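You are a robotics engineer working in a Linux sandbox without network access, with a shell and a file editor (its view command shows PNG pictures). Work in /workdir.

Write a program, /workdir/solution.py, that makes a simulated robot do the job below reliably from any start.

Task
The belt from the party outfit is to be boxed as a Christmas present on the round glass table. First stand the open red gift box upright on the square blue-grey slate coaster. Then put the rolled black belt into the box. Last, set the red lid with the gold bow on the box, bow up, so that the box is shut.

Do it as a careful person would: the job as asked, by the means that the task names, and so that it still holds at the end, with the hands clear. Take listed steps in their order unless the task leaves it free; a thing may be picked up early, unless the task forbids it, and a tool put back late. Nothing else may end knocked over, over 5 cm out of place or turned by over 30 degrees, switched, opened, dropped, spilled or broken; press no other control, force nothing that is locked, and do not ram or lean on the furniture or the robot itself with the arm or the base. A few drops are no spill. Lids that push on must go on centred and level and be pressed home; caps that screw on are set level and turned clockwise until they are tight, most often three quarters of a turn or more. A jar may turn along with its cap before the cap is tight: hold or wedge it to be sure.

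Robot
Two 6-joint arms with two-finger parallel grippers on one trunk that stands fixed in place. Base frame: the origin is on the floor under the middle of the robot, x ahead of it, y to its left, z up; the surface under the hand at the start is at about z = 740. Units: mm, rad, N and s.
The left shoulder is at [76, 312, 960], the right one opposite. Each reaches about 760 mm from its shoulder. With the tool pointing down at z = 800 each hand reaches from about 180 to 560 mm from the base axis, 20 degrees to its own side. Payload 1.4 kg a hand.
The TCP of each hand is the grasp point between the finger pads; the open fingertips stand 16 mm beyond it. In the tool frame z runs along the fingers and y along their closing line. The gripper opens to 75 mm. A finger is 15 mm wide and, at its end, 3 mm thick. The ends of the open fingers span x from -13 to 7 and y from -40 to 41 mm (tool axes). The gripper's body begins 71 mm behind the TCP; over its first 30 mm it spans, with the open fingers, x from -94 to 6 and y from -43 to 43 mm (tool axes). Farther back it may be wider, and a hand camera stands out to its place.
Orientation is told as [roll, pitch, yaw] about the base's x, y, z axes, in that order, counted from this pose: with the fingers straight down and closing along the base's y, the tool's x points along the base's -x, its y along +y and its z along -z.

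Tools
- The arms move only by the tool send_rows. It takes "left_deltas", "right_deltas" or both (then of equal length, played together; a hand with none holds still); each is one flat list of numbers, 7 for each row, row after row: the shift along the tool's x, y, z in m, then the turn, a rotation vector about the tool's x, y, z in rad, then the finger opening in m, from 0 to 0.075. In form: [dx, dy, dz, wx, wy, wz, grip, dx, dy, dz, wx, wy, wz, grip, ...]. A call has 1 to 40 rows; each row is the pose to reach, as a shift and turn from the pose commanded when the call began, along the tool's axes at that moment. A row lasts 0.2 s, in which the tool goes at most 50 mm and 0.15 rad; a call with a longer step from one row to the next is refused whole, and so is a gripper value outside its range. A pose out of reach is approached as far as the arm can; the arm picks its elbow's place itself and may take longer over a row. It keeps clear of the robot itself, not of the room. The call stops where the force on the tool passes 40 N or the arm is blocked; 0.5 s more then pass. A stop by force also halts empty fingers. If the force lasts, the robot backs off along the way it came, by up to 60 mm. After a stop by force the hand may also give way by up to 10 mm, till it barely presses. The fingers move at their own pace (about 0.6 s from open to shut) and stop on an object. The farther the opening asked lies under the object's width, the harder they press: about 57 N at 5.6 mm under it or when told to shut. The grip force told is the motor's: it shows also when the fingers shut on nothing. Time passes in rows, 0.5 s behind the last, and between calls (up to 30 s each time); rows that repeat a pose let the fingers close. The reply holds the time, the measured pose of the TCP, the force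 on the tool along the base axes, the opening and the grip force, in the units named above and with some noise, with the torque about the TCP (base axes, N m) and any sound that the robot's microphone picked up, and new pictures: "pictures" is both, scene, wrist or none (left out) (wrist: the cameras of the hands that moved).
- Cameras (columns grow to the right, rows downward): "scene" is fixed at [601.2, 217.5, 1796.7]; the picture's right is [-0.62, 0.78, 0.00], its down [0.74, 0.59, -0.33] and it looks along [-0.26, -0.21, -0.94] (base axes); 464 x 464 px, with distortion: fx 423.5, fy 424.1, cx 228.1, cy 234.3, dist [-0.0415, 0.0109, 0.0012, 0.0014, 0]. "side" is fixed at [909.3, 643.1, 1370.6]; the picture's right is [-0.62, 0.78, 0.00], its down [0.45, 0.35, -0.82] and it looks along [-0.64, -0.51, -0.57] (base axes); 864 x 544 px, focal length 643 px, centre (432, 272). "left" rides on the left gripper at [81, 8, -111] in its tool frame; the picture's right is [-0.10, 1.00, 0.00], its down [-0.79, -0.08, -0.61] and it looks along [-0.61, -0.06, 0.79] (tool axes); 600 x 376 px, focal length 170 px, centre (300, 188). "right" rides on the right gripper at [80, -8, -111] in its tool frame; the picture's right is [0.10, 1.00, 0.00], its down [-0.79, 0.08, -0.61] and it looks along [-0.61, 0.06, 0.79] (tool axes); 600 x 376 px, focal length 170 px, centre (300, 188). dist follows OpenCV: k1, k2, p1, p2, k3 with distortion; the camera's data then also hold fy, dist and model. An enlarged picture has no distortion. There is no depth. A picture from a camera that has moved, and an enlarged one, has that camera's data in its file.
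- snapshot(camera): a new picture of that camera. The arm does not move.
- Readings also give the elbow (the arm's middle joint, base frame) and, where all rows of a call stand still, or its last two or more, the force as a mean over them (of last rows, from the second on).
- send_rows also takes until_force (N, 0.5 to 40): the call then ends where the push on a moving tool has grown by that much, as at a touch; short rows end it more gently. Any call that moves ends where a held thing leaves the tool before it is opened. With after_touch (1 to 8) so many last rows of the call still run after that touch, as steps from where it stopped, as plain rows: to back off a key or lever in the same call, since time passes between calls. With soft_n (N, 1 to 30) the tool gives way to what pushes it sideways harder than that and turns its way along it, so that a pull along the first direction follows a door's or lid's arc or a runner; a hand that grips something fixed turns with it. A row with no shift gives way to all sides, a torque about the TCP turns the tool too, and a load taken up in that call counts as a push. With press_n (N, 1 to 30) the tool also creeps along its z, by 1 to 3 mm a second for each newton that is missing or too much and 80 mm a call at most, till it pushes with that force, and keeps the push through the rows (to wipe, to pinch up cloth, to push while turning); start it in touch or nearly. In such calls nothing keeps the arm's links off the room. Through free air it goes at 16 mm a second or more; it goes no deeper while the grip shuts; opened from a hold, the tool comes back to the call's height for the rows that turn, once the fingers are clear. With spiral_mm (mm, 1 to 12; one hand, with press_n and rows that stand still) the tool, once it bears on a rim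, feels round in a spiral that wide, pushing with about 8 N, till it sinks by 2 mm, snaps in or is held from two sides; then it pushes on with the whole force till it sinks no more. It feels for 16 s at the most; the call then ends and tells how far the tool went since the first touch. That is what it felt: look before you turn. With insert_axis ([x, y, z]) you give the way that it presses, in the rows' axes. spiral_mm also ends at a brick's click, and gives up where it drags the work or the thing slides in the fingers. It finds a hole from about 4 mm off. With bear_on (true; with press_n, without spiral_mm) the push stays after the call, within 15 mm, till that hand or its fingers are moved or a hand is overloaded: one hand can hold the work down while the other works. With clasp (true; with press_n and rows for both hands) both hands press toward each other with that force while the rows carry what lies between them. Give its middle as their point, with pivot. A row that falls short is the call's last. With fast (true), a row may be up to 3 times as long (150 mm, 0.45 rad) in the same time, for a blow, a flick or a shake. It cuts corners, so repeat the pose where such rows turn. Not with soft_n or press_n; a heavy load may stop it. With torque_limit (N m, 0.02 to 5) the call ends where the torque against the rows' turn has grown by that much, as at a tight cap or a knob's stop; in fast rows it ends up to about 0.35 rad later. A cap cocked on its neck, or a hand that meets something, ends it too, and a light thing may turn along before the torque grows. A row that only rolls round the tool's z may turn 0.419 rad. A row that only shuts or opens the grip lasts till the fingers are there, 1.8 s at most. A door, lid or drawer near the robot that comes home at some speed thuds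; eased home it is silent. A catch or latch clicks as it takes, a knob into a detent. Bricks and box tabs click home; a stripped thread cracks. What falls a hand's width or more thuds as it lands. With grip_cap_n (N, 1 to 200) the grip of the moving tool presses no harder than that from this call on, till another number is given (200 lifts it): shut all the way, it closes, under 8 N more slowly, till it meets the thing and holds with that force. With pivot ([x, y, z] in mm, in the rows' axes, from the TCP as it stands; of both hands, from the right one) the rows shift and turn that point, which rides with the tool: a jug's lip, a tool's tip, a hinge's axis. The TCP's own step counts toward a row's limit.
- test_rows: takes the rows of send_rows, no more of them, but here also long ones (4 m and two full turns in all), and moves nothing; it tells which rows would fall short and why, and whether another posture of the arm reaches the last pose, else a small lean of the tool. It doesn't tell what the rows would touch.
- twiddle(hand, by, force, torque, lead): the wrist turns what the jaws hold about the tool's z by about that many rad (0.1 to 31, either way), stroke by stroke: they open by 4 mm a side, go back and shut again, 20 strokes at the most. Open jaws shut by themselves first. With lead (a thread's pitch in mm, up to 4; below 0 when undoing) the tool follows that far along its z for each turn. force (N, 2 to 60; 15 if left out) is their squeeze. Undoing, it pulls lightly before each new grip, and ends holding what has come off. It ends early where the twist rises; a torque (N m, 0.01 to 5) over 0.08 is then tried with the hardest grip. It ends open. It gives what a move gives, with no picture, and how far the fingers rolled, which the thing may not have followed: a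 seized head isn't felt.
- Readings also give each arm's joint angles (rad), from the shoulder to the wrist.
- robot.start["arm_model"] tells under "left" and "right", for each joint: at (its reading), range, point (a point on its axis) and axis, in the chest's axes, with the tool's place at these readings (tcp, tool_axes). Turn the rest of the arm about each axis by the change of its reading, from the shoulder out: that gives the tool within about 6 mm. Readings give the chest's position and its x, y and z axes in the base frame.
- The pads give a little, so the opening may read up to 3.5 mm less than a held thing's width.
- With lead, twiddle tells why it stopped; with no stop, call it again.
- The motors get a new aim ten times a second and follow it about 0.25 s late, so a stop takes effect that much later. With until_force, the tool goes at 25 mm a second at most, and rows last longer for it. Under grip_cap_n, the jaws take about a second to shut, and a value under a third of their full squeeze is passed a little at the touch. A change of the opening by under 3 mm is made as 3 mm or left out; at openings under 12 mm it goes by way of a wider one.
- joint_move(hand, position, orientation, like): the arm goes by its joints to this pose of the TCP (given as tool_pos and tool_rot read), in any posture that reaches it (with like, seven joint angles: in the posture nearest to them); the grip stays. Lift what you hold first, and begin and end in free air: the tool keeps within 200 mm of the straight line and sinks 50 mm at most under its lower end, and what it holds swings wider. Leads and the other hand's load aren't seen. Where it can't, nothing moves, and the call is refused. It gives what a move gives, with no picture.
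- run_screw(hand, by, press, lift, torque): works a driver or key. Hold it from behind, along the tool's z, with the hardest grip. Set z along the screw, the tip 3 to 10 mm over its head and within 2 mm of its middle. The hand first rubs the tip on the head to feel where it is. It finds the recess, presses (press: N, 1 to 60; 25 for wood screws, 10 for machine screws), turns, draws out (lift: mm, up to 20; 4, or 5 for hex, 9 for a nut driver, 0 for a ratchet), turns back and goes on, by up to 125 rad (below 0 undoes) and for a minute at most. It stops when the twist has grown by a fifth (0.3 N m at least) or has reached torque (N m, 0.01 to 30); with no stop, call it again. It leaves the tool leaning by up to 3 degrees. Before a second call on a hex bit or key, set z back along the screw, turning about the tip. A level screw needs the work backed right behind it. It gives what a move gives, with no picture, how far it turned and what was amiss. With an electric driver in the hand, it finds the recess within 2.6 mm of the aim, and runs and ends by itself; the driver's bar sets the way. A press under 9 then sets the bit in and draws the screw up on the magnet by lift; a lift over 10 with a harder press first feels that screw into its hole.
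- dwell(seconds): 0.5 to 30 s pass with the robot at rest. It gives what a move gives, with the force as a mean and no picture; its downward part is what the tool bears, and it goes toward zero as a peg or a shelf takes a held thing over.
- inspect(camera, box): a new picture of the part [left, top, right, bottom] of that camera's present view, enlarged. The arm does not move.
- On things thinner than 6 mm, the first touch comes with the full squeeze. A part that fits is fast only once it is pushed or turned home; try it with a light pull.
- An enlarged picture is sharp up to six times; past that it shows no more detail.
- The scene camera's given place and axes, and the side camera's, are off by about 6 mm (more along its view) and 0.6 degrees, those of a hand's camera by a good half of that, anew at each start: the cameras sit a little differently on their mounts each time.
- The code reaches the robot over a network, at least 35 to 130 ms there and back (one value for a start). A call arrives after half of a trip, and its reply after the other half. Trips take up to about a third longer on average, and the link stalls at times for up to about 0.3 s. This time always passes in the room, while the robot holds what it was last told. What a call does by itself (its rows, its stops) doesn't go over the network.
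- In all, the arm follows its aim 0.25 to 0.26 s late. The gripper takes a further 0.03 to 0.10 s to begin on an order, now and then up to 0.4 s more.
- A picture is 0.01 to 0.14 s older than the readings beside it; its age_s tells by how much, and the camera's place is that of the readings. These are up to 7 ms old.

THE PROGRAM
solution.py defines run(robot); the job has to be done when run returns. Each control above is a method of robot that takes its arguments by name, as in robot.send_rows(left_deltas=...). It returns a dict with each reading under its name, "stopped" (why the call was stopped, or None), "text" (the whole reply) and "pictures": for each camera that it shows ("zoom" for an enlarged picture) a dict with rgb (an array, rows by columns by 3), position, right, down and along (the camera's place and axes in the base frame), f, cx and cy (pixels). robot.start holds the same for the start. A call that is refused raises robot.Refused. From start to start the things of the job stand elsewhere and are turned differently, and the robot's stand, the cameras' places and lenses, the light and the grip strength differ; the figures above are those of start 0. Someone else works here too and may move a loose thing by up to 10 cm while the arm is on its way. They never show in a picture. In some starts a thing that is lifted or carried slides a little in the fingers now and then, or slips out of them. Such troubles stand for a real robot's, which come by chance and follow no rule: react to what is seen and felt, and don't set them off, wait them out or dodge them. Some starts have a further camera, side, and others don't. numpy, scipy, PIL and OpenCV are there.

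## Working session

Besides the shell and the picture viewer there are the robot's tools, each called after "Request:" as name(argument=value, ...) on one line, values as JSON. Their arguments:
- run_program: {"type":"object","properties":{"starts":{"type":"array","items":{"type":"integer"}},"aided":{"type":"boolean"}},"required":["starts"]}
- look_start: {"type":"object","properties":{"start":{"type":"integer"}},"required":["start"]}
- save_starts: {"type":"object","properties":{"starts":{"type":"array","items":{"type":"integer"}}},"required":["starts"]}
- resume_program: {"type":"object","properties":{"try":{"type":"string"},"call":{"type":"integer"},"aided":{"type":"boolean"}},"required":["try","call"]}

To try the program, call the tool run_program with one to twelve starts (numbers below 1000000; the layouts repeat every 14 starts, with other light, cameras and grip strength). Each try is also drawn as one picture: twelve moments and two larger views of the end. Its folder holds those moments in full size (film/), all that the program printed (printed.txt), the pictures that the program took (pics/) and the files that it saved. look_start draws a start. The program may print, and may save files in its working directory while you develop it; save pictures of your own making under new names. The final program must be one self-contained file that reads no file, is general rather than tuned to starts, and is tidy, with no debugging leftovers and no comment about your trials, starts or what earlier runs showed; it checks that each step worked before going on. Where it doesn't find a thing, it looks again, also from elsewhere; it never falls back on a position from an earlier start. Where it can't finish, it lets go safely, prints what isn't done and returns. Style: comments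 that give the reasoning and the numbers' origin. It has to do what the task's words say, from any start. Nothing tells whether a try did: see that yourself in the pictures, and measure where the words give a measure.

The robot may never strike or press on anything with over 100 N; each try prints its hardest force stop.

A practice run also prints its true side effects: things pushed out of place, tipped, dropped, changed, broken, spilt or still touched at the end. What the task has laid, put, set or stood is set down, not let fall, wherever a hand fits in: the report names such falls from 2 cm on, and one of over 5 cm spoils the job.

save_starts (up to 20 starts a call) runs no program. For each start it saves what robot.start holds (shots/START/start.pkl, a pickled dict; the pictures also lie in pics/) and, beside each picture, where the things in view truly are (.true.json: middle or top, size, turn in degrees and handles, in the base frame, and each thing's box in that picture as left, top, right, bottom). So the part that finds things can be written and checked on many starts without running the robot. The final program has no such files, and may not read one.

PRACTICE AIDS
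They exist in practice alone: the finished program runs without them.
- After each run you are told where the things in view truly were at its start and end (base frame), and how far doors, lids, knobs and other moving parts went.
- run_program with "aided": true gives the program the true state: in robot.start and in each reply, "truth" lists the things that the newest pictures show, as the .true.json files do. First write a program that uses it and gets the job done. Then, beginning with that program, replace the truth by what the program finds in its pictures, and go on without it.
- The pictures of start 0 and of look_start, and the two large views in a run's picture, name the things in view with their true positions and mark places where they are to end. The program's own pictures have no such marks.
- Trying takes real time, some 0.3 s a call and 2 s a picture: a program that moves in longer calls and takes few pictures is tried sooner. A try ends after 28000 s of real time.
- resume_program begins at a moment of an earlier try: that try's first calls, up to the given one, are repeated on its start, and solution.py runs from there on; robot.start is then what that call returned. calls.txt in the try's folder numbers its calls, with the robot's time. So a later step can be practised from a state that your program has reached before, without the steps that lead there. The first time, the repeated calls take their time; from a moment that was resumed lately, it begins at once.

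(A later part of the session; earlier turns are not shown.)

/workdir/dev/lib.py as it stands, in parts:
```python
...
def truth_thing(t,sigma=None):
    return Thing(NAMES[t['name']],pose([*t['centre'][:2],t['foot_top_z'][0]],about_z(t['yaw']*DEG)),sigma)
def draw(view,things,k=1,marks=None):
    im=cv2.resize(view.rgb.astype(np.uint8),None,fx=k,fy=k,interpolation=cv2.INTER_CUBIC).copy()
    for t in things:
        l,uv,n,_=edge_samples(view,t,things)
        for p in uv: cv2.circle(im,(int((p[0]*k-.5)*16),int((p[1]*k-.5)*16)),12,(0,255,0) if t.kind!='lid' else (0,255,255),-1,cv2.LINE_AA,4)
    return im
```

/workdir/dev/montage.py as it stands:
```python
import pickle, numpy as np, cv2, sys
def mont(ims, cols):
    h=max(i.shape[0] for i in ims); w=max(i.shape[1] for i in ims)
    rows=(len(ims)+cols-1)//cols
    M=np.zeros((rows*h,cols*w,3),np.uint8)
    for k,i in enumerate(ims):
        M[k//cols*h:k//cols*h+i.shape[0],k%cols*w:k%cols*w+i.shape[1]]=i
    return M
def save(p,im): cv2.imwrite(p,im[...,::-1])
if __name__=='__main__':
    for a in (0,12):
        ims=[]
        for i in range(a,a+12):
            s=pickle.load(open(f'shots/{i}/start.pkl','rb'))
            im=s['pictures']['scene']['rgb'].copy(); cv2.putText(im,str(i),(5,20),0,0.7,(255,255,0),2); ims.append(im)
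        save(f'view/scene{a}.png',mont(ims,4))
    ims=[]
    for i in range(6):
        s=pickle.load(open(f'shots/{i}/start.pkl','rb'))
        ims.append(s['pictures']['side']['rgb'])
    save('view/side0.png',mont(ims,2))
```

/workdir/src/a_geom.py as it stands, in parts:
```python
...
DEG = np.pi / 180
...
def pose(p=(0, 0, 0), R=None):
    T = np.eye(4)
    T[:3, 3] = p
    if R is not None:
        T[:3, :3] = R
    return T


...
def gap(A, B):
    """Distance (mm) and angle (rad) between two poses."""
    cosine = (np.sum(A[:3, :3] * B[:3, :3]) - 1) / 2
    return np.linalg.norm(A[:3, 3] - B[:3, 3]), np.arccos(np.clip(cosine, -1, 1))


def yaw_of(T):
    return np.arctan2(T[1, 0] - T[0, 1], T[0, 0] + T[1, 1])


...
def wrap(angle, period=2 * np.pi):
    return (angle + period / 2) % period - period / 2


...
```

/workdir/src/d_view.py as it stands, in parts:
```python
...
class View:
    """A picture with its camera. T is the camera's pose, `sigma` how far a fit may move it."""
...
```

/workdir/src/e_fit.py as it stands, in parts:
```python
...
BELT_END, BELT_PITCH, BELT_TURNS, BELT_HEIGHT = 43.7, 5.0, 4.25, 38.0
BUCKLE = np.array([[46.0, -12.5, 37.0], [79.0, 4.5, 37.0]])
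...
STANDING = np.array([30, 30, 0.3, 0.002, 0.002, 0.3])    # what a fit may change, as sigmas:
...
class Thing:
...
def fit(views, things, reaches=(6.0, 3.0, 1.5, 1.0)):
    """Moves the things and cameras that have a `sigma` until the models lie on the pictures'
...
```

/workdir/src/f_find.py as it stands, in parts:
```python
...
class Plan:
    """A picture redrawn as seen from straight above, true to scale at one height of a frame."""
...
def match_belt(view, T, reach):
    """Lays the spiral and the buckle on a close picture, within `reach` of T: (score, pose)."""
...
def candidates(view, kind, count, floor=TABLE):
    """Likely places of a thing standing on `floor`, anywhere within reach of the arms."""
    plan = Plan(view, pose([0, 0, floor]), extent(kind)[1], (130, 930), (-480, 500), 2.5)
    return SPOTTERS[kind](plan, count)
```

```bash
cd /workdir && cat src/d_view.py src/e_fit.py
```

```text
# ---------------------------------------------------------------- pictures

class View:
    """A picture with its camera. T is the camera's pose, `sigma` how far a fit may move it."""

    def __init__(self, picture, correction=None):
        self.rgb = np.asarray(picture["rgb"], np.float32)
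        self.height, self.wide = self.rgb.shape[:2]
        axes = np.column_stack([picture[k] for k in ("right", "down", "along")])
        self.told = pose(picture["position"], Rotation.from_matrix(axes).as_matrix())
        self.T = self.told if correction is None else self.told @ correction
        self.f = np.array([picture["f"], picture.get("fy", picture["f"])], float)
        self.centre = np.array([picture["cx"], picture["cy"]], float)
        self.dist = picture.get("dist")
        self.sigma = None
        self.hidden = None

    def pixels(self, local):
        xy = local[..., :2] / np.maximum(local[..., 2:], 1.0)
        if self.dist is not None:
            k1, k2, p1, p2, k3 = self.dist
            x, y = xy[..., 0], xy[..., 1]
            r2 = np.minimum(x * x + y * y, 2.0)
            radial = 1 + r2 * (k1 + r2 * (k2 + r2 * k3))
            xy = np.stack([x * radial + 2 * p1 * x * y + p2 * (r2 + 2 * x * x),
                           y * radial + 2 * p2 * x * y + p1 * (r2 + 2 * y * y)], -1)
        return xy * self.f + self.centre

    def project(self, points):
        return self.pixels(apply(inv(self.T), points))

    def depth(self, points):
        return (np.asarray(points) - self.T[:3, 3]) @ self.T[:3, 2]

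    def inside(self, uv, border=2):
        return ((uv[..., 0] > border) & (uv[..., 0] < self.wide - border)
                & (uv[..., 1] > border) & (uv[..., 1] < self.height - border))

    def sample(self, uv, image=None):
        """Picture values at uv (rows x columns x 2); pixel centres lie at half numbers."""
        uv = (uv - 0.5).astype(np.float32)
        return cv2.remap(self.rgb if image is None else image, uv[..., 0], uv[..., 1],
                         cv2.INTER_LINEAR, borderMode=cv2.BORDER_REPLICATE)


def redness(rgb):
    """About 0.6 on the red card; under 0.25 on wood, gold, white and grey."""
    return (rgb[..., 0] - rgb[..., 1]) / (rgb[..., 0] + rgb[..., 1] + 20)


# ---------------------------------------------------------------- fitting models to edges

# The things, measured in enlarged pictures (mm). Each has its origin under its middle.
TABLE = 740.0
BOX_HALF, BOX_HEIGHT, BOX_RIM, BOX_ROUND = 65.3, 97.1, 1.2, 1.2
LID_HALF, LID_HEIGHT, LID_ROUNDS, RIBBON_HALF = 69.2, 30.1, (0.85, 4.5, 2.9), 9.4
COASTER_HALF, COASTER_HEIGHT = 47.0, 4.0
BOW_TURN, BOW_HALF_LENGTH, BOW_HALF_WIDTH, BOW_TOP = 8 * DEG, 45.0, 9.2, 52.0
# The belt is a spiral that ends on its x axis; the buckle is a wire frame standing on edge.
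BELT_END, BELT_PITCH, BELT_TURNS, BELT_HEIGHT = 43.7, 5.0, 4.25, 38.0
BUCKLE = np.array([[46.0, -12.5, 37.0], [79.0, 4.5, 37.0]])

SIDES = np.array([[1.0, 0, 0], [0, 1.0, 0], [-1.0, 0, 0], [0, -1.0, 0]])
STANDING = np.array([30, 30, 0.3, 0.002, 0.002, 0.3])    # what a fit may change, as sigmas:
FREE = np.array([30, 30, 30, 0.3, 0.3, 0.3])             # shift in mm, then turn in rad


class Thing:
    def __init__(self, kind, T, sigma=None):
        self.kind, self.T, self.sigma = kind, T, sigma

    @property
    def place(self):
        return self.T[:3, 3]


def straight(a, b, outward, spacing=4.0, trim=3.0):
    """Sample points along an edge, with its direction and the side away from the red."""
    length = np.linalg.norm(b - a)
    s = np.linspace(trim, length - trim, max(3, int(length / spacing)))[:, None]
    along = (b - a) / length
    return a + s * along, np.tile(along, (len(s), 1)), np.tile(outward, (len(s), 1))


def skyline(a, b, n1, n2, radius, eye):
    """The outline of the rounded edge a-b between two faces, if it is one from `eye`."""
    a, b = a - radius * (n1 + n2), b - radius * (n1 + n2)
    normal = unit(np.cross(b - a, eye - a))
    normal *= np.sign(normal @ (n1 + n2))
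    if min(normal @ n1, normal @ n2) < 0:
        return []
    return [straight(a + radius * normal, b + radius * normal, normal, trim=3.0 + radius)]


def block_outline(half, height, rounds, eye):
    """Outline of a square block whose lower, upright and upper edges are rounded by `rounds`."""
    edges = []
    for n, t in zip(SIDES, np.roll(SIDES, -1, axis=0)):
        a, b = half * (n - t), half * (n + t)
        edges += skyline(b, b + height * UP, n, t, rounds[1], eye)
        edges += skyline(a, b, n, -UP, rounds[0], eye)
        edges += skyline(a + height * UP, b + height * UP, n, UP, rounds[2], eye)
    return edges


def model_edges(kind, eye):
    """Edges of a thing that show from `eye`, all in its own frame."""
    if kind == "belt":
        # Not edges but bright lines: the top of each turn and the buckle's upper and lower wire.
        edges = [straight(*(BUCKLE - drop * UP), np.array([-0.46, 0.89, 0.0]), 2.0) for drop in (0, 35)]
        edges.append(straight(BUCKLE[1], BUCKLE[1] - 35 * UP, np.array([0.89, 0.46, 0.0]), 2.0))
        angle = -np.arange(0.1, 2 * np.pi * BELT_TURNS - 0.2, 0.17)
        out = np.c_[np.cos(angle), np.sin(angle), 0 * angle]
        radius = BELT_END + BELT_PITCH * angle[:, None] / (2 * np.pi)
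        edges.append((out * radius + BELT_HEIGHT * UP, np.cross(UP, out), out))
        wires = [behind_block(e[0], eye, np.eye(4), [-42, -42, 0], [42, 42, BELT_HEIGHT]) for e in edges[:3]]
        edges[:3] = [[part[~hid] for part in e] for e, hid in zip(edges, wires)]
    elif kind == "coaster":
        edges = block_outline(COASTER_HALF, COASTER_HEIGHT, [0.5] * 3, eye)
    elif kind == "box":
        edges = block_outline(BOX_HALF, BOX_HEIGHT, [BOX_ROUND] * 3, eye)
        # The red card ends at the inside of the rim, where the white lining begins.
        inner = BOX_HALF - BOX_RIM
        for n, t in zip(SIDES, np.roll(SIDES, -1, axis=0)):
            if eye[2] > BOX_HEIGHT + 5:
                edges.append(straight(inner * (n - t) + BOX_HEIGHT * UP, inner * (n + t) + BOX_HEIGHT * UP, -n))
    elif kind == "lid":
        edges = block_outline(LID_HALF, LID_HEIGHT, LID_ROUNDS, eye)
        # The flat ribbon runs along the lid's y axis; the bow hides its middle.
        for x in (-1, 1):
            for y in (-1, 1):
                if eye[2] > LID_HEIGHT + 20:
                    edges.append(straight(np.array([x * RIBBON_HALF, y * 24, LID_HEIGHT + 0.4]),
                                          np.array([x * RIBBON_HALF, y * 66, LID_HEIGHT + 0.4]), -x * SIDES[0]))
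    return [np.concatenate(part) for part in zip(*edges)] + [np.repeat(np.arange(len(edges)), [len(e[0]) for e in edges])]


def extent(kind):
    """Half width and height of the block that a thing fills."""
    return {"box": (BOX_HALF, BOX_HEIGHT), "lid": (LID_HALF, LID_HEIGHT),
            "coaster": (COASTER_HALF, COASTER_HEIGHT), "belt": (BELT_END * 0.85, BELT_HEIGHT)}[kind]


def behind_block(points, eye, T, low, high):
    """Which points are hidden from `eye` by the block low..high of frame T."""
    origin, ends = apply(inv(T), eye), apply(inv(T), points)
    ray = ends - origin
    ray = np.where(np.abs(ray) < 1e-9, 1e-9, ray)
    s1, s2 = (np.asarray(low) - origin) / ray, (np.asarray(high) - origin) / ray
    enter, leave = np.minimum(s1, s2).max(-1), np.maximum(s1, s2).min(-1)
    return (enter < leave) & (enter < 1) & (leave > 0)


def edge_samples(view, thing, things):
    """Model points that should show in the picture: frame points, pixels, normals, edge number."""
    eye = view.T[:3, 3]
    local, along, outward, number = model_edges(thing.kind, apply(inv(thing.T), eye))
    points = apply(thing.T, local)
    uv = view.project(points)
    tangent = unit(view.project(apply(thing.T, local + along)) - uv)
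    normal = np.stack([-tangent[:, 1], tangent[:, 0]], -1)
    normal *= np.sign(np.sum(normal * (view.project(apply(thing.T, local + outward)) - uv), -1))[:, None]
    keep = view.inside(uv) & (view.depth(points) > 25)
    for other in things:
        if other is not thing:
            half, height = extent(other.kind)
            if other.kind != "coaster":
                keep &= ~behind_block(points, eye, other.T, [-half - 1, -half - 1, 0], [half + 1, half + 1, height + 1])
    if view.hidden is not None:
        keep &= ~view.hidden(points)
    return local[keep], uv[keep], normal[keep], number[keep]


def find_edges(view, kind, uv, normal, reach, scale):
    """Searches `reach` pixels to either side; gives each edge's offset and whether it was found."""
    steps = np.arange(-reach - 4, reach + 4.01, 0.5)
    across = np.stack([-normal[:, 1], normal[:, 0]], -1)
    line = uv[:, None] + steps[None, :, None] * normal[:, None]
    colour = sum(view.sample(line + k * across[:, None]) for k in (-1.0, 0.0, 1.0)) / 3
    if kind == "belt":
        width = 0.9 * scale
        light = np.log(colour.mean(-1) + 15)
        slope = -ndimage.gaussian_filter1d(light, max(1.5, 2 * width), axis=1, order=2) * max(1.5, 2 * width) ** 2
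        fitting, least = np.minimum(slope, 0.1 + 0.1 * slope), 0.025
    elif kind == "coaster":
        slope = np.linalg.norm(ndimage.gaussian_filter1d(colour, 2.0, axis=1, order=1), axis=-1)
        fitting, least = slope, 1.0
    else:
        # Red minus green is linear in the pixel values, so blur does not shift its edge.
        slope = -ndimage.gaussian_filter1d(colour[..., 0] - colour[..., 1], 1.6, axis=1, order=1)
        red = redness(colour)
        inner = ndimage.maximum_filter1d(red, 7, axis=1, origin=3)
        outer = ndimage.minimum_filter1d(red, 7, axis=1, origin=-3)
        fitting, least = np.minimum(slope, 8 + 0.1 * slope) * ((inner > 0.16) & (outer < 0.33) & (inner > outer + 0.1)), 1.5
    peak = (slope >= np.roll(slope, 1, axis=1)) & (slope > np.roll(slope, -1, axis=1))
    score = fitting * peak * (np.abs(steps) <= reach) * (1 - 0.5 * (steps / reach) ** 2) * view.inside(line)
    rows, best = np.arange(len(uv)), np.clip(np.argmax(score, axis=1), 1, len(steps) - 2)
    a, b, c = (slope[rows, best + k] for k in (-1, 0, 1))
    fine = np.clip(0.5 * (a - c) / np.minimum(a - 2 * b + c, -1e-6), -0.5, 0.5)
    return steps[best] + 0.5 * fine, score[rows, best] > least


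def fit(views, things, reaches=(6.0, 3.0, 1.5, 1.0)):
    """Moves the things and cameras that have a `sigma` until the models lie on the pictures'
    edges. `reaches` are the search widths in mm, round by round. Each thing then has `seen`
    (per view, the share of its expected edge points that were found in place) and `spread`
    (the remaining uncertainty of its pose)."""
    movers = [m for m in list(views) + list(things) if m.sigma is not None]
    slot = {id(m): slice(6 * k, 6 * k + 6) for k, m in enumerate(movers)}
    firsts = [m.T.copy() for m in movers]
    stiffness = np.concatenate([m.sigma for m in movers]) ** -2.0
    for reach_mm in reaches:
        marks = []
        for view in views:
            for thing in things:
                local, uv, normal, number = edge_samples(view, thing, things)
                if len(local) < 5:
                    continue
                scale = view.f[0] / np.median(view.depth(apply(thing.T, local)))
                reach = np.ceil(max(2.0, scale * (min(reach_mm, 2.2) if thing.kind == "belt" else reach_mm)))
                offset, found = find_edges(view, thing.kind, uv, normal, reach, scale)
                marks.append((view, thing, local, uv + offset[:, None] * normal, normal, found, reach, scale))
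        for tighten in (1.0, 0.6, 0.4, 0.3, 0.3):
            H = np.diag(stiffness)
            drift = np.concatenate([[*(m.T[:3, 3] - T[:3, 3]), *turn_vector(m.T @ inv(T))] for m, T in zip(movers, firsts)])
            g = -stiffness * drift
            for thing in things:
                thing.seen, thing.points = {}, {}
            for view, thing, local, mark, normal, found, reach, scale in marks:
                points = apply(thing.T, local)
                uv = view.project(points)
                miss = np.sum((mark - uv) * normal, -1)
                noise = np.hypot(0.4, 0.25 * scale)
                weight = found / (1 + (miss / max(noise, 0.5 * tighten * reach)) ** 2) ** 2 / (3 * noise) ** 2
                pull = np.stack([np.sum((view.project(points + 0.1 * e) - uv) * normal, -1) for e in np.eye(3)], -1) * 10
                J = np.zeros((len(points), len(g)))
                for mover, sign in ((thing, 1), (view, -1)):
                    if id(mover) in slot:
                        J[:, slot[id(mover)]] = sign * np.hstack([pull, np.cross(points - mover.T[:3, 3], pull)])
                H += J.T @ (weight[:, None] * J)
                g += J.T @ (weight * miss)
                good = found & (np.abs(miss) < 2 * noise)
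                thing.seen[view], thing.points[view] = good.mean(), int(good.sum())
            step = np.linalg.solve(H, g)
            for m in movers:
                d = step[slot[id(m)]]
                m.T = pose(m.T[:3, 3] + d[:3], turn(d[3:]) @ m.T[:3, :3])
    spread = np.sqrt(np.diag(np.linalg.inv(H)))
    for m in movers:
        m.spread = spread[slot[id(m)]]
    return marks


def swing_onto(view, things, widest):
    """Coarse step before a fit: turns the camera by up to `widest` until the outlines of the
    red things lie on red-to-other edges."""
    red = np.clip((redness(view.rgb) - 0.2) / 0.2, 0, 1)
    for span, count in ((widest, 8), (widest / 5, 3)):
        blur = span / count * view.f[0] * 0.7
        soft = cv2.GaussianBlur(red, (0, 0), blur)
        inner, outer = [], []
        for thing in things:
            if thing.kind in ("box", "lid"):
                local, uv, normal, _ = edge_samples(view, thing, things)
                inner.append(uv - 1.5 * blur * normal)
                outer.append(uv + 1.5 * blur * normal)
        if sum(map(len, inner)) < 10:
            return
        rays = [np.c_[(np.concatenate(uv)[::2] - view.centre) / view.f, np.ones(len(np.concatenate(uv)[::2]))]
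                for uv in (inner, outer)]
        ticks = np.linspace(-span, span, 2 * count + 1)
        turns = np.stack(np.meshgrid(ticks, ticks, ticks[::2]), -1).reshape(-1, 3)
        R = Rotation.from_rotvec(turns).as_matrix()
        uv_in, uv_out = (view.pixels(100 * (ray @ R)) for ray in rays)
        contrast = (view.sample(uv_in, soft) - view.sample(uv_out, soft)) * view.inside(uv_in) * view.inside(uv_out)
        score = np.maximum(contrast, -0.1).mean(1) * (1 - 0.1 * np.sum((turns / span) ** 2, -1))
        view.T = view.T @ pose(R=R[np.argmax(score)])
```

```bash
cd /workdir && cat src/f_find.py dev/lib.py dev/common.py dev/show.py
```

```text
# ---------------------------------------------------------------- finding things anew

class Plan:
    """A picture redrawn as seen from straight above, true to scale at one height of a frame."""

    def __init__(self, view, frame, height, x_range, y_range, cell):
        self.frame, self.cell = frame, cell
        self.x, self.y = np.meshgrid(np.arange(*x_range, cell), np.arange(*y_range, cell))
        points = apply(frame, np.stack([self.x, self.y, np.full_like(self.x, height)], -1))
        uv = view.project(points)
        self.shown = view.inside(uv, 1) & (view.depth(points) > 25)
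        if view.hidden is not None:
            self.shown &= ~view.hidden(points[::2, ::2]).repeat(2, 0).repeat(2, 1)[:len(uv), :uv.shape[1]]
        shrink = cell * view.f[0] / np.median(np.abs(view.depth(points)))
        self.rgb = view.sample(uv, cv2.GaussianBlur(view.rgb, (0, 0), 0.4 * shrink) if shrink > 1.5 else None)

    def grid(self, reach, yaw):
        """Coordinates in the frame of a thing turned by `yaw`, for drawing a template."""
        ticks = np.arange(-int(reach / self.cell), int(reach / self.cell) + 1) * self.cell
        x, y = np.meshgrid(ticks, ticks)
        return np.cos(yaw) * x + np.sin(yaw) * y, np.cos(yaw) * y - np.sin(yaw) * x

    def mean(self, image, template):
        """The mean of `image` under the template at each place; what isn't shown counts as 0."""
        shown = self.shown if image.ndim == 2 else self.shown[..., None]
        return cv2.filter2D((image * shown).astype(np.float32), -1, np.float32(template / np.sum(template)),
                            borderType=cv2.BORDER_CONSTANT)

    def best(self, yaws, scores, count, apart=40.0):
        """The best places as (score, pose)."""
        scores = np.array(scores)
        score, which, found = scores.max(0), scores.argmax(0), []
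        for _ in range(count):
            at = np.unravel_index(np.argmax(score), score.shape)
            found.append((score[at], self.frame @ pose([self.x[at], self.y[at], 0], about_z(yaws[which[at]]))))
            score = np.where(np.hypot(self.x - self.x[at], self.y - self.y[at]) < apart, -np.inf, score)
        return found


def band(u, v, middle, width, half_length):
    """Template of a soft-edged strip along v at u = middle."""
    return np.clip(1.5 - np.abs(u - middle) / (width / 2), 0, 1) * (np.abs(v) < half_length)


def four_sides(u, v):
    return (u, v), (v, u), (-u, v), (-v, u)


def spot_box(plan, count):
    """A square of red rim round a lining that isn't red."""
    red = redness(plan.rgb)
    yaws, scores = np.arange(0, 90, 3) * DEG, []
    for yaw in yaws:
        sides = [plan.mean(red, band(a, b, BOX_HALF + 0.5, 4, 58)) - plan.mean(red, band(a, b, BOX_HALF - 9, 6, 50))
                 for a, b in four_sides(*plan.grid(100, yaw))]
        scores.append(np.sqrt(np.clip(sides, 0, 0.25)).mean(0))
    return plan.best(yaws, scores, count)


def spot_lid(plan, count):
    """Four red quarters, parted by the ribbon and, for a shorter way, by the bow."""
    red = np.clip((redness(plan.rgb) - 0.2) / 0.15, 0, 1)
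    yaws, scores = np.arange(0, 180, 6) * DEG, []
    for yaw in yaws:
        u, v = plan.grid(110, yaw)
        far = np.maximum(np.abs(u), np.abs(v))
        ribbon = (np.abs(u) < RIBBON_HALF) & (far < LID_HALF)
        scores.append(plan.mean(red, (far < LID_HALF) & ~ribbon) - 0.3 * plan.mean(red, ribbon & (far > 45))
                      - 0.3 * plan.mean(red, (far > LID_HALF) & (far < LID_HALF + 10)))
    return plan.best(yaws, scores, count)


def spot_coaster(plan, count):
    """A blue-grey square that stands out on all four sides."""
    colour = np.log(plan.rgb + 10)
    blue = colour[..., 2] - colour[..., 0]
    yaws, scores = np.arange(0, 90, 5) * DEG, []
    for yaw in yaws:
        u, v = plan.grid(80, yaw)
        steps = []
        for a, b in four_sides(u, v):
            step = plan.mean(colour, band(a, b, COASTER_HALF - 5, 5, 40)) - plan.mean(colour, band(a, b, COASTER_HALF + 5, 5, 40))
            steps.append(np.clip(np.abs(step).max(-1), 0, 0.5) * (step[..., 2] - step[..., 0] > -0.05))
        face = np.maximum(np.abs(u), np.abs(v)) < COASTER_HALF - 5
        tint = plan.mean(blue, face)
        uneven = np.sqrt(np.maximum(plan.mean(colour[..., 2] ** 2, face) - plan.mean(colour[..., 2], face) ** 2, 0))
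        scores.append(np.sqrt(steps).mean(0) + np.clip(tint, -0.3, 0.2) - uneven)
    return plan.best(yaws, scores, count)


def spot_belt(plan, count):
    """A dark, colourless ring whose edges all run round one middle."""
    light = np.log(plan.rgb.mean(-1) + 10)
    tint = np.abs(np.log((plan.rgb[..., 0] + 10) / (plan.rgb[..., 2] + 10)))
    u, v = plan.grid(70, 0)
    r = np.hypot(u, v)
    ring, around = (r > 24) & (r < 41), (r > 50) & (r < 64)
    gx, gy = (cv2.Sobel(light, -1, *order) / 8 for order in ((1, 0), (0, 1)))
    strength = gx ** 2 + gy ** 2 + 0.03 ** 2
    coil, angle = np.float32((r > 19) & (r < 46)), 2 * np.arctan2(v, u)
    roundness = sum(cv2.filter2D(np.float32(part / strength * plan.shown), -1, np.float32(coil * wave / coil.sum()))
                    for part, wave in ((gx ** 2 - gy ** 2, np.cos(angle)), (2 * gx * gy, np.sin(angle))))
    darker = np.clip(plan.mean(light, around) - plan.mean(light, ring), -0.3, 0.3)
    return plan.best([0.0], [roundness + 0.5 * darker - 0.3 * plan.mean(tint, ring)], count)


def match_belt(view, T, reach):
    """Lays the spiral and the buckle on a close picture, within `reach` of T: (score, pose)."""
    plan = Plan(view, T, BELT_HEIGHT, (-reach - 85, reach + 85), (-reach - 85, reach + 85), 0.8)
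    light = np.log(plan.rgb.mean(-1) + 15)
    lines = cv2.GaussianBlur(light, (0, 0), 0.9) - cv2.GaussianBlur(light, (0, 0), 3.0)
    lines = np.float32(lines / np.sqrt(cv2.GaussianBlur(lines ** 2, (0, 0), 6.0) + 0.03 ** 2) * plan.shown)
    # The buckle is yellow metal: it glints, and the sum of red and green shows it best.
    metal = np.log(plan.rgb[..., :2].mean(-1) + 15)
    glint = np.clip((cv2.GaussianBlur(metal, (0, 0), 1.0) - cv2.GaussianBlur(metal, (0, 0), 4.0)) / 0.12, -1, 1)
    glint = np.float32(glint * plan.shown)
    near = np.hypot(plan.x, plan.y) <= reach
    yaws, scores = np.arange(0, 360, 6) * DEG, []
    for yaw in yaws:
        u, v = plan.grid(84, yaw)
        angle = np.arctan2(v, u)
        turns = (np.hypot(u, v) - BELT_END) / BELT_PITCH - angle / (2 * np.pi)
        wound = -(np.round(turns) + angle / (2 * np.pi))
        spiral = np.cos(2 * np.pi * turns) * (wound > 0) * (wound < BELT_TURNS)
        way = unit(BUCKLE[1, :2] - BUCKLE[0, :2])
        u, v = u - BUCKLE[0, 0], v - BUCKLE[0, 1]
        wire = band(way[0] * v - way[1] * u, way[0] * u + way[1] * v - 19, 0, 2.5, 17)
        score = (cv2.filter2D(lines, -1, np.float32(spiral / np.abs(spiral).sum()))
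                 + 0.4 * cv2.filter2D(glint, -1, np.float32(wire / wire.sum())))
        scores.append(np.where(near, score, -1))
    return plan.best(yaws, scores, 1)[0]


SPOTTERS = {"box": spot_box, "lid": spot_lid, "coaster": spot_coaster, "belt": spot_belt}


def candidates(view, kind, count, floor=TABLE):
    """Likely places of a thing standing on `floor`, anywhere within reach of the arms."""
    plan = Plan(view, pose([0, 0, floor]), extent(kind)[1], (130, 930), (-480, 500), 2.5)
    return SPOTTERS[kind](plan, count)

import glob,pickle,sys,os,time,json
for _f in sorted(glob.glob('/workdir/src/[a-y]_*.py')): exec(compile(open(_f).read(),_f,'exec'))
sys.path.insert(0,'/workdir/dev')
from montage import mont,save
np.set_printoptions(precision=2,suppress=True,linewidth=170)
NAMES={'gift box':'box','gift box lid':'lid','slate coaster':'coaster','rolled belt':'belt'}
def truth_thing(t,sigma=None):
    return Thing(NAMES[t['name']],pose([*t['centre'][:2],t['foot_top_z'][0]],about_z(t['yaw']*DEG)),sigma)
def draw(view,things,k=1,marks=None):
    im=cv2.resize(view.rgb.astype(np.uint8),None,fx=k,fy=k,interpolation=cv2.INTER_CUBIC).copy()
    for t in things:
        l,uv,n,_=edge_samples(view,t,things)
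        for p in uv: cv2.circle(im,(int((p[0]*k-.5)*16),int((p[1]*k-.5)*16)),12,(0,255,0) if t.kind!='lid' else (0,255,255),-1,cv2.LINE_AA,4)
    return im
import pickle
np.set_printoptions(precision=2,suppress=True,linewidth=170)
NAMES={'gift box':'box','gift box lid':'lid','slate coaster':'coaster','rolled belt':'belt'}
def truths(reply):
    return {NAMES[t['name']]:t for t in reply['truth'] if 'centre' in t and t['name'] in NAMES}
def tthing(t,sigma=None):
    return Thing(NAMES[t['name']],pose([*t['centre'][:2],t['foot_top_z'][0]],about_z(t['yaw']*DEG)),sigma)
def corners(T,half,height,low=0):
    return apply(T,[[x,y,z] for x in (-half,half) for y in (-half,half) for z in (low,height)])
def zoom_on(robot,cam,view,points,margin=6):
    uv=view.project(points); lo=np.maximum(uv.min(0)-margin,0); hi=np.minimum(uv.max(0)+margin,[view.wide,view.height])
    return robot.inspect(camera=cam,box=[int(lo[0]),int(lo[1]),int(hi[0]),int(hi[1])])['pictures']['zoom']
def localise(h,things,zoom=True):
    r=h.robot.snapshot(camera=h.name); p=r['pictures'][h.name]
    v=View(p); M=inv(h.read)@v.told; h.M=M
    E=getattr(h,'E',np.eye(4)); v.T=h.read@E@M; v.sigma=np.array([15,15,15,.1,.1,.1])
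    swing_onto(v,things,8*DEG); fit([v],things,(12,8,5,3,2,1.5))
    if zoom:
        t=things[0]; z=View(zoom_on(h.robot,h.name,v,corners(t.T,*extent(t.kind)))); z.T=v.T; z.sigma=v.sigma
        fit([z],things,(3,2,1)); v=z
    h.E=inv(h.read)@v.T@inv(M)
    print('  loc',h.name,h.E[:3,3],turn_vector(h.E)/DEG,[round(float(t.seen.get(v,-1)),2) for t in things])
def inhand(h,kind,guess):
    r=h.robot.snapshot(camera=h.name); v=View(r['pictures'][h.name]); v.T=h.M
    t=Thing(kind,guess,FREE); fit([v],[t],(15,10,6,4,2,1.5))
    z=View(zoom_on(h.robot,h.name,v,corners(t.T,*extent(kind)))); z.T=h.M; fit([z],[t],(3,2,1))
    d=inv(guess)@t.T
    print('  inhand change',d[:3,3],turn_vector(d)/DEG,round(float(t.seen.get(z,-1)),2),'w',h.width,h.squeeze, truths(r).get(kind))
    return t.T
def park(h):
    s=1 if h.name=='left' else -1
    h.move(pose([*h.aim[:2,3],985],tool_axes(0,0.1)),pose([180,s*390,1000],tool_axes(s*0.5,0.1)),step=45,angle=.14)
def dq(h): return (h.chain.inverse(h.aim)[0]-h.chain.inverse(h.read)[0])*1000
import sys,glob,os; sys.path.insert(0,'/workdir/dev')
from montage import *
# show.py run pattern cols [idx...]
run=sys.argv[1]; run=glob.glob(f'/workdir/runs/{run}*')[0]
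fs=sorted(glob.glob(f'{run}/{sys.argv[2]}'))
if len(sys.argv)>4: fs=[fs[int(k)] for k in sys.argv[4:]]
ims=[]
for f in fs:
    i=cv2.imread(f)[...,::-1].copy(); cv2.putText(i,os.path.basename(f)[:-4],(4,14),0,0.5,(0,255,0),1); ims.append(i)
save('/workdir/view/z.png',mont(ims,int(sys.argv[3]))); print(len(fs))
```

View /workdir/start0/pics/000_side.png

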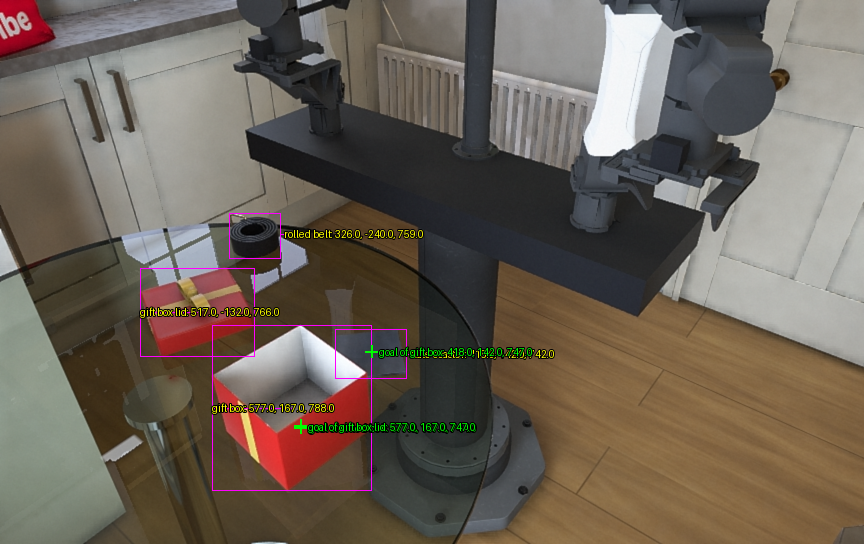

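View /workdir/start0/pics/000_scene.png

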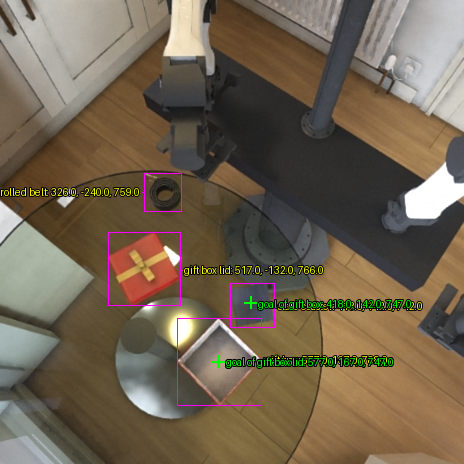

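```bash
cd /workdir && cat dev/g1.py dev/t2.py dev/t3.py dev/t4.py dev/montage.py; cat shots/0/pics/000_scene.true.json | head -80; ls runs/006_start0/pics
```

```text
exec(open('/workdir/dev/lib.py').read())
from multiprocessing import Pool
cv2.setNumThreads(1)
def one(i):
    if i<100:
        s=pickle.load(open(f'shots/{i}/start.pkl','rb')); p=s['pictures']['scene']
        th={t['name']:t for t in json.load(open(f'shots/{i}/pics/000_scene.true.json'))['things'] if 'centre' in t}
    else:
        D=pickle.load(open(f'runs/006_start{i-100}/data.pkl','rb')); p=D['scene']; th=D['truth']
    v=View(p); out=f'{i:3d}'
    for n,k in NAMES.items():
        if n not in th: out+=f' | {k} absent'; continue
        T=truth_thing(th[n]).T
        if k=='belt': T=T@pose([-17,0,0])
        t0=time.time(); c=candidates(v,k,4)
        d=[np.hypot(*(x[1][:2,3]-T[:2,3])) for x in c]; j=int(np.argmin(d))
        dy=wrap(yaw_of(c[j][1])-yaw_of(T),np.pi if k=='lid' else np.pi/2)/DEG if k!='belt' else 0
        other=max(x[0] for m,x in enumerate(c) if m!=j)
        out+=f' | {k} #{j}{"!!" if j or d[j]>25 else "  "} d{d[j]:3.0f} y{dy:3.0f} {c[j][0]:.2f}/{other:.2f}'
    return out+f' {time.time()-t0:.1f}'
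with Pool(2) as P:
    for o in P.imap(one,list(range(100,112))+list(range(12,40))): print(o)
import json
def proj(p,X):
    v=View(p); uv=v.project(X); return uv[0],uv[1],v.depth(X)
def zoom(robot,cam,p,X,r):
    u,v,z=proj(p,X); r=p['f']*r/z
    H,W=p['rgb'].shape[:2]
    try: return robot.inspect(camera=cam,box=[int(max(0,u-r)),int(max(0,v-r)),int(min(W,u+r)),int(min(H,v+r))])['pictures']['zoom']
    except robot.Refused as e: print(e)
def run(robot):
    import pickle
    L,R=Hand(robot,'left'),Hand(robot,'right')
    th={t['name']:t for t in robot.start['truth'] if 'centre' in t}
    D={'truth':th,'start':{k:v for k,v in robot.start.items() if k!='pictures'}}
    for h,s in ((L,1),(R,-1)):
        h.move(pose([*h.aim[:2,3],985],tool_axes(0,0.1)),pose([180,s*390,1000],tool_axes(s*0.5,0.1)),step=45,angle=.14)
    p=robot.snapshot(camera='scene')['pictures']['scene']; D['scene']=p
    for n in ('gift box','gift box lid','slate coaster','rolled belt'):
        if n in th: D[n]=zoom(robot,'scene',p,np.array(th[n]['centre']),115)
    D['hand']=[]
    for h,names in ((L,('gift box','slate coaster')),(R,('rolled belt','gift box lid'))):
        for n in names:
            if n not in th: continue
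            c=np.array(th[n]['centre']); d=c-h.chain.base; hd=np.arctan2(d[1],d[0])
            for pitch in np.arange(15,70,5)*DEG:
                A=tool_axes(hd,pitch); T=pose(c+[0,0,(110 if n=='gift box' else 80)]-30*np.array([np.cos(hd),np.sin(hd),0]),A)
                if n=='slate coaster': T[2,3]=900
                if h.chain.margin(T)>0.05: break
            h.move(raised(h.aim,max(0,900-h.aim[2,3])),raised(T,max(0,900-T[2,3])),T,step=45,angle=.14,pictures='wrist')
            p=h.reply['pictures'][h.name]
            D['hand'].append(dict(hand=h.name,name=n,read=h.read,q=h.q,pic=p,zoom=zoom(robot,h.name,p,c,110)))
        s=1 if h is L else -1
        h.move(raised(h.aim,max(0,900-h.aim[2,3])),pose([180,s*390,1000],tool_axes(s*0.5,0.1)),step=45,angle=.14)
    pickle.dump(D,open('data.pkl','wb'))
def run(robot):
    L,R=Hand(robot,'left'),Hand(robot,'right')
    park(L); park(R)
    h=R
    for trial,(skew,dx,dz) in enumerate([(0,0,0),(30,0,0),(0,20,0)]):
        lid=tthing(truths(robot.snapshot(camera='scene'))['lid'])
        d=lid.place-h.chain.base; rad=np.arctan2(d[1],d[0]); hd=rad+wrap(yaw_of(lid.T)+8*DEG-rad,np.pi)
        bow=np.array([np.cos(hd),np.sin(hd),0])
        hd-=np.sign(hd-rad)*skew*DEG
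        for pitch in np.arange(20,65,5)*DEG:
            A=tool_axes(hd,pitch); low=16*np.cos(pitch)+7*np.sin(pitch)
            G=pose(lid.place+[0,0,LID_HEIGHT+3+low+dz]-A[:,2]*[1,1,0]*8-dx*bow,A)
            if min(h.chain.margin(G),h.chain.margin(raised(G,70)))>0.03: break
        print('trial',trial,'pitch',pitch/DEG,'off',(hd-rad)/DEG)
        h.move(raised(G,max(70,0)),opening=60)
        localise(h,[lid])
        if trial==0:
            lid=tthing(truths(robot.snapshot(camera='scene'))['lid'])
        h.move(raised(G,25)@inv(h.E)); print('  dq',dq(h)); localise(h,[lid])
        T=G@inv(h.E); h.move(T,step=10); print('  dq',dq(h),h.read[:3,3]-T[:3,3])
        h.move(shifted(h.aim,T[:3,3]-h.read[:3,3])); print('  dq',dq(h),h.read[:3,3]-T[:3,3])
        guess=inv(h.read@h.E)@lid.T
        h.grip(0); print('  grip',h.width,h.squeeze,h.force)
        g=inhand(h,'lid',guess)
        sv=View(robot.start['pictures']['side']); zoom_on(robot,'side',sv,corners(lid.T,50,70,20))
        base=h.aim
        h.move(raised(base,40)); print('  dq',dq(h),h.force); g=inhand(h,'lid',g)
        h.move(shifted(base,[-50,30,40]),shifted(base,[-50,-30,60]),raised(base,30)); print('  dq',dq(h)); g=inhand(h,'lid',g)
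        h.move(raised(base,-10),until_force=4); print('  down',h.reply['stopped'],h.read[:3,3]-base[:3,3],h.force); g=inhand(h,'lid',g)
        h.grip(60); h.move(raised(h.aim,60)); park(h)
def run(robot):
    L,R=Hand(robot,'left'),Hand(robot,'right')
    park(L); park(R); h=R; log=[]
    rng=np.random.default_rng(1)
    h.move(pose([420,60,930],tool_axes(45*DEG,30*DEG)))
    q0=h.chain.inverse(h.aim)[0]
    seq=list(range(0,40,3))+list(range(40,-40,-3))+list(range(-40,10,3))
    for k in seq:
        q=q0+k/1000*np.array([.5,1,-1,1,1,1])
        h.play([h.chain.forward(q)]); log.append((q,h.chain.inverse(h.read)[0],h.q,h.force))
    robot.dwell(seconds=3); h.play([h.aim]); log.append((q,h.chain.inverse(h.read)[0],h.q,h.force))
    pickle.dump(log,open('log.pkl','wb'))
import pickle, numpy as np, cv2, sys
def mont(ims, cols):
    h=max(i.shape[0] for i in ims); w=max(i.shape[1] for i in ims)
    rows=(len(ims)+cols-1)//cols
    M=np.zeros((rows*h,cols*w,3),np.uint8)
    for k,i in enumerate(ims):
        M[k//cols*h:k//cols*h+i.shape[0],k%cols*w:k%cols*w+i.shape[1]]=i
    return M
def save(p,im): cv2.imwrite(p,im[...,::-1])
if __name__=='__main__':
    for a in (0,12):
        ims=[]
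        for i in range(a,a+12):
            s=pickle.load(open(f'shots/{i}/start.pkl','rb'))
            im=s['pictures']['scene']['rgb'].copy(); cv2.putText(im,str(i),(5,20),0,0.7,(255,255,0),2); ims.append(im)
        save(f'view/scene{a}.png',mont(ims,4))
    ims=[]
    for i in range(6):
        s=pickle.load(open(f'shots/{i}/start.pkl','rb'))
        ims.append(s['pictures']['side']['rgb'])
    save('view/side0.png',mont(ims,2))
{"time_s": 0.0, "things": [{"name": "gift box", "centre": [577.0, 167.0, 788.0], "size": [131.0, 131.0, 97.0], "yaw": -95.0, "tilt": 0, "foot_top_z": [740.0, 837.0], "box": [177, 318, 261, 405]}, {"name": "slate coaster", "centre": [418.0, 142.0, 742.0], "size": [95.0, 95.0, 4.0], "yaw": -42.0, "tilt": 0, "foot_top_z": [740.0, 744.0], "box": [230, 283, 274, 327]}, {"name": "rolled belt", "centre": [326.0, -240.0, 759.0], "size": [124.0, 86.0, 38.0], "yaw": -99.0, "tilt": 1, "foot_top_z": [739.0, 778.0], "box": [144, 173, 181, 211]}, {"name": "gift box", "top": [577.0, 167.0, 744.0], "size": [124.0, 124.0], "yaw": -95.0}, {"name": "gift box lid", "centre": [517.0, -132.0, 766.0], "size": [139.0, 139.0, 52.0], "yaw": 68.0, "tilt": 0, "foot_top_z": [740.0, 792.0], "box": [108, 232, 180, 305]}]}000_left.json
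000_left.png
000_right.json
000_right.png
000_scene.json
000_scene.png
000_side.json
000_side.png
003_scene.json
003_scene.png
004_zoom.json
004_zoom.png
005_zoom.json
005_zoom.png
006_zoom.json
006_zoom.png
007_zoom.json
007_zoom.png
008_left.json
008_left.png
009_zoom.json
009_zoom.png
010_left.json
010_left.png
012_zoom.json
012_zoom.png
014_right.json
014_right.png
016_zoom.json
016_zoom.png
017_right.json
017_right.png
018_zoom.json
018_zoom.png
```

```bash
cd /workdir && cat > dev/g2.py <<'EOF'
exec(open('/workdir/dev/lib.py').read())
ims=[]
for i in range(12):
    D=pickle.load(open(f'runs/006_start{i}/data.pkl','rb')); th=D['truth']
    v=View(D['scene']); T=truth_thing(th['rolled belt']).T@pose([-17,0,0])
    c=candidates(v,'belt',4)
    c0=min(c,key=lambda x:gap(x[1],T)[0])[1]
    z=View(D['rolled belt'])
    t0=time.time(); s,M=match_belt(z,c0,10); t1=time.time()-t0
    b=Thing('belt',M,STANDING); fit([z],[b],(2,1.5,1))
    print(i,'f',int(v.f[0]),'scene',round(s,2),(M[:2,3]-T[:2,3]),round(wrap(yaw_of(M)-yaw_of(T))/DEG),round(wrap(yaw_of(b.T)-yaw_of(T))/DEG),round(b.seen[z],2),round(t1,2),z.rgb.shape)
    ims.append(cv2.resize(draw(z,[b]),(400,400)))
save('view/z.png',mont(ims,4))
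EOF
python3 dev/g2.py
```

```text
0 f 423 scene 0.52 [ 5.04 15.41] -3 -3 0.38 0.6 (464, 464, 3)
1 f 537 scene 0.88 [2.25 3.78] 40 33 0.72 0.54 (464, 464, 3)
2 f 390 scene 0.76 [-6.94 -1.15] 35 35 0.7 0.54 (464, 464, 3)
3 f 534 scene 0.93 [4.45 2.17] 54 56 0.72 0.54 (464, 464, 3)
4 f 437 scene 0.81 [2.06 2.61] 35 31 0.71 0.57 (464, 464, 3)
5 f 592 scene 0.62 [7.36 8.61] 2 1 0.5 0.56 (464, 464, 3)
6 f 592 scene 0.85 [13.97 14.83] 67 67 0.71 0.57 (464, 464, 3)
7 f 475 scene 0.85 [-5.13 -0.47] 16 15 0.75 0.56 (464, 464, 3)
8 f 592 scene 0.98 [-5.99  5.85] 0 0 0.68 0.56 (464, 464, 3)
9 f 495 scene 0.89 [ 8.49 15.78] 46 44 0.72 0.55 (464, 464, 3)
10 f 427 scene 0.74 [-7.91 -6.33] -1 -1 0.65 0.54 (464, 464, 3)
11 f 457 scene 1.08 [-0.41  6.62] 2 1 0.7 0.58 (464, 464, 3)
```

View /workdir/view/z.png

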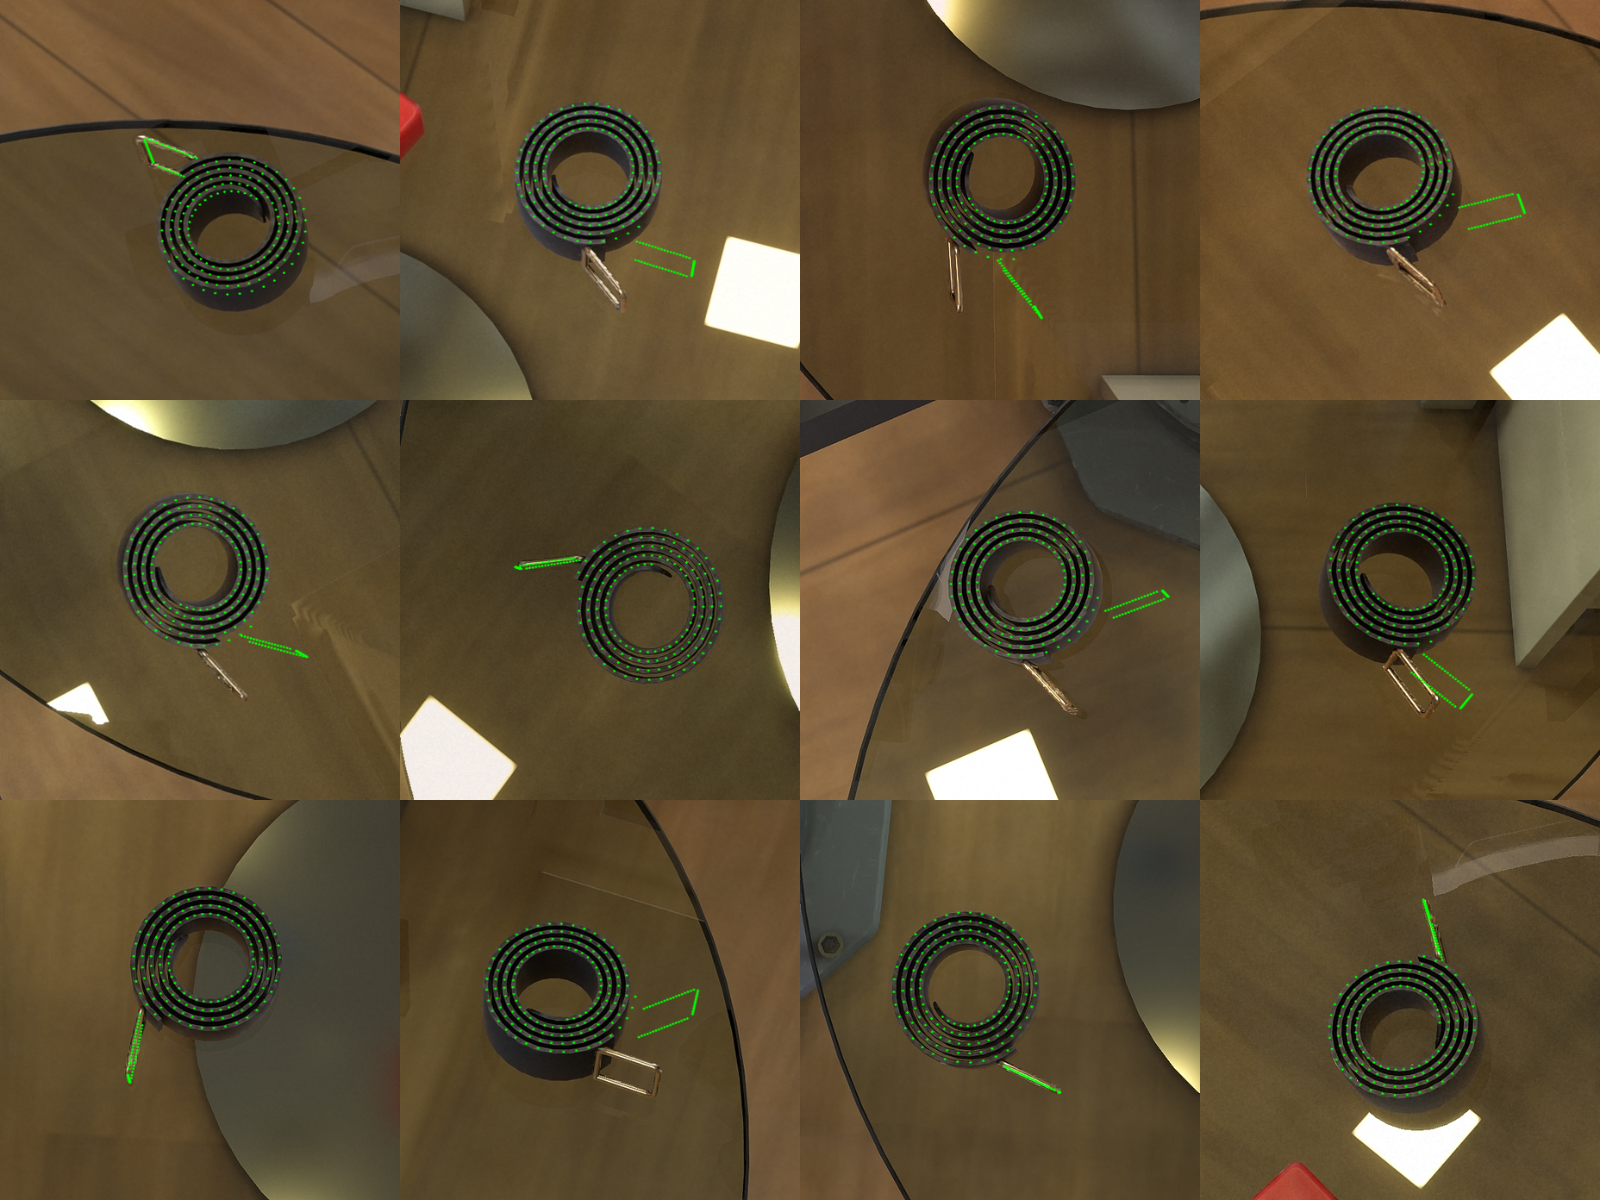

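```bash
cd /workdir && cat > dev/g3.py <<'EOF'
exec(open('/workdir/dev/lib.py').read())
ims=[]
for i in range(12):
    D=pickle.load(open(f'runs/006_start{i}/data.pkl','rb')); th=D['truth']
    v=View(D['scene']); T=truth_thing(th['rolled belt']).T@pose([-17,0,0])
    c=candidates(v,'belt',4)
    c0=min(c,key=lambda x:gap(x[1],T)[0])[1]
    z=View(D['rolled belt'])
    s,M=match_belt(z,c0,10)
    M=pose(M[:3,3],T[:3,:3])
    P=Plan(z,M,BELT_HEIGHT,(-60,90),(-60,60),0.3)
    im=np.clip(P.rgb*1.6,0,255).astype(np.uint8)[::-1].copy()
    def px(p): return (int((p[0]+60)/.3*16),int((60-p[1])/.3*16))
    for a in -np.arange(0,2*np.pi*4.25,0.3):
        r=BELT_END+BELT_PITCH*a/2/np.pi; cv2.circle(im,px((r*np.cos(a),r*np.sin(a))),16,(0,255,0),-1,cv2.LINE_AA,4)
    for b in BUCKLE: cv2.circle(im,px(b),32,(255,0,0),-1,cv2.LINE_AA,4)
    ims.append(im)
save('view/z.png',mont(ims,4))
EOF
python3 dev/g3.py
```

```text
(no output)
```

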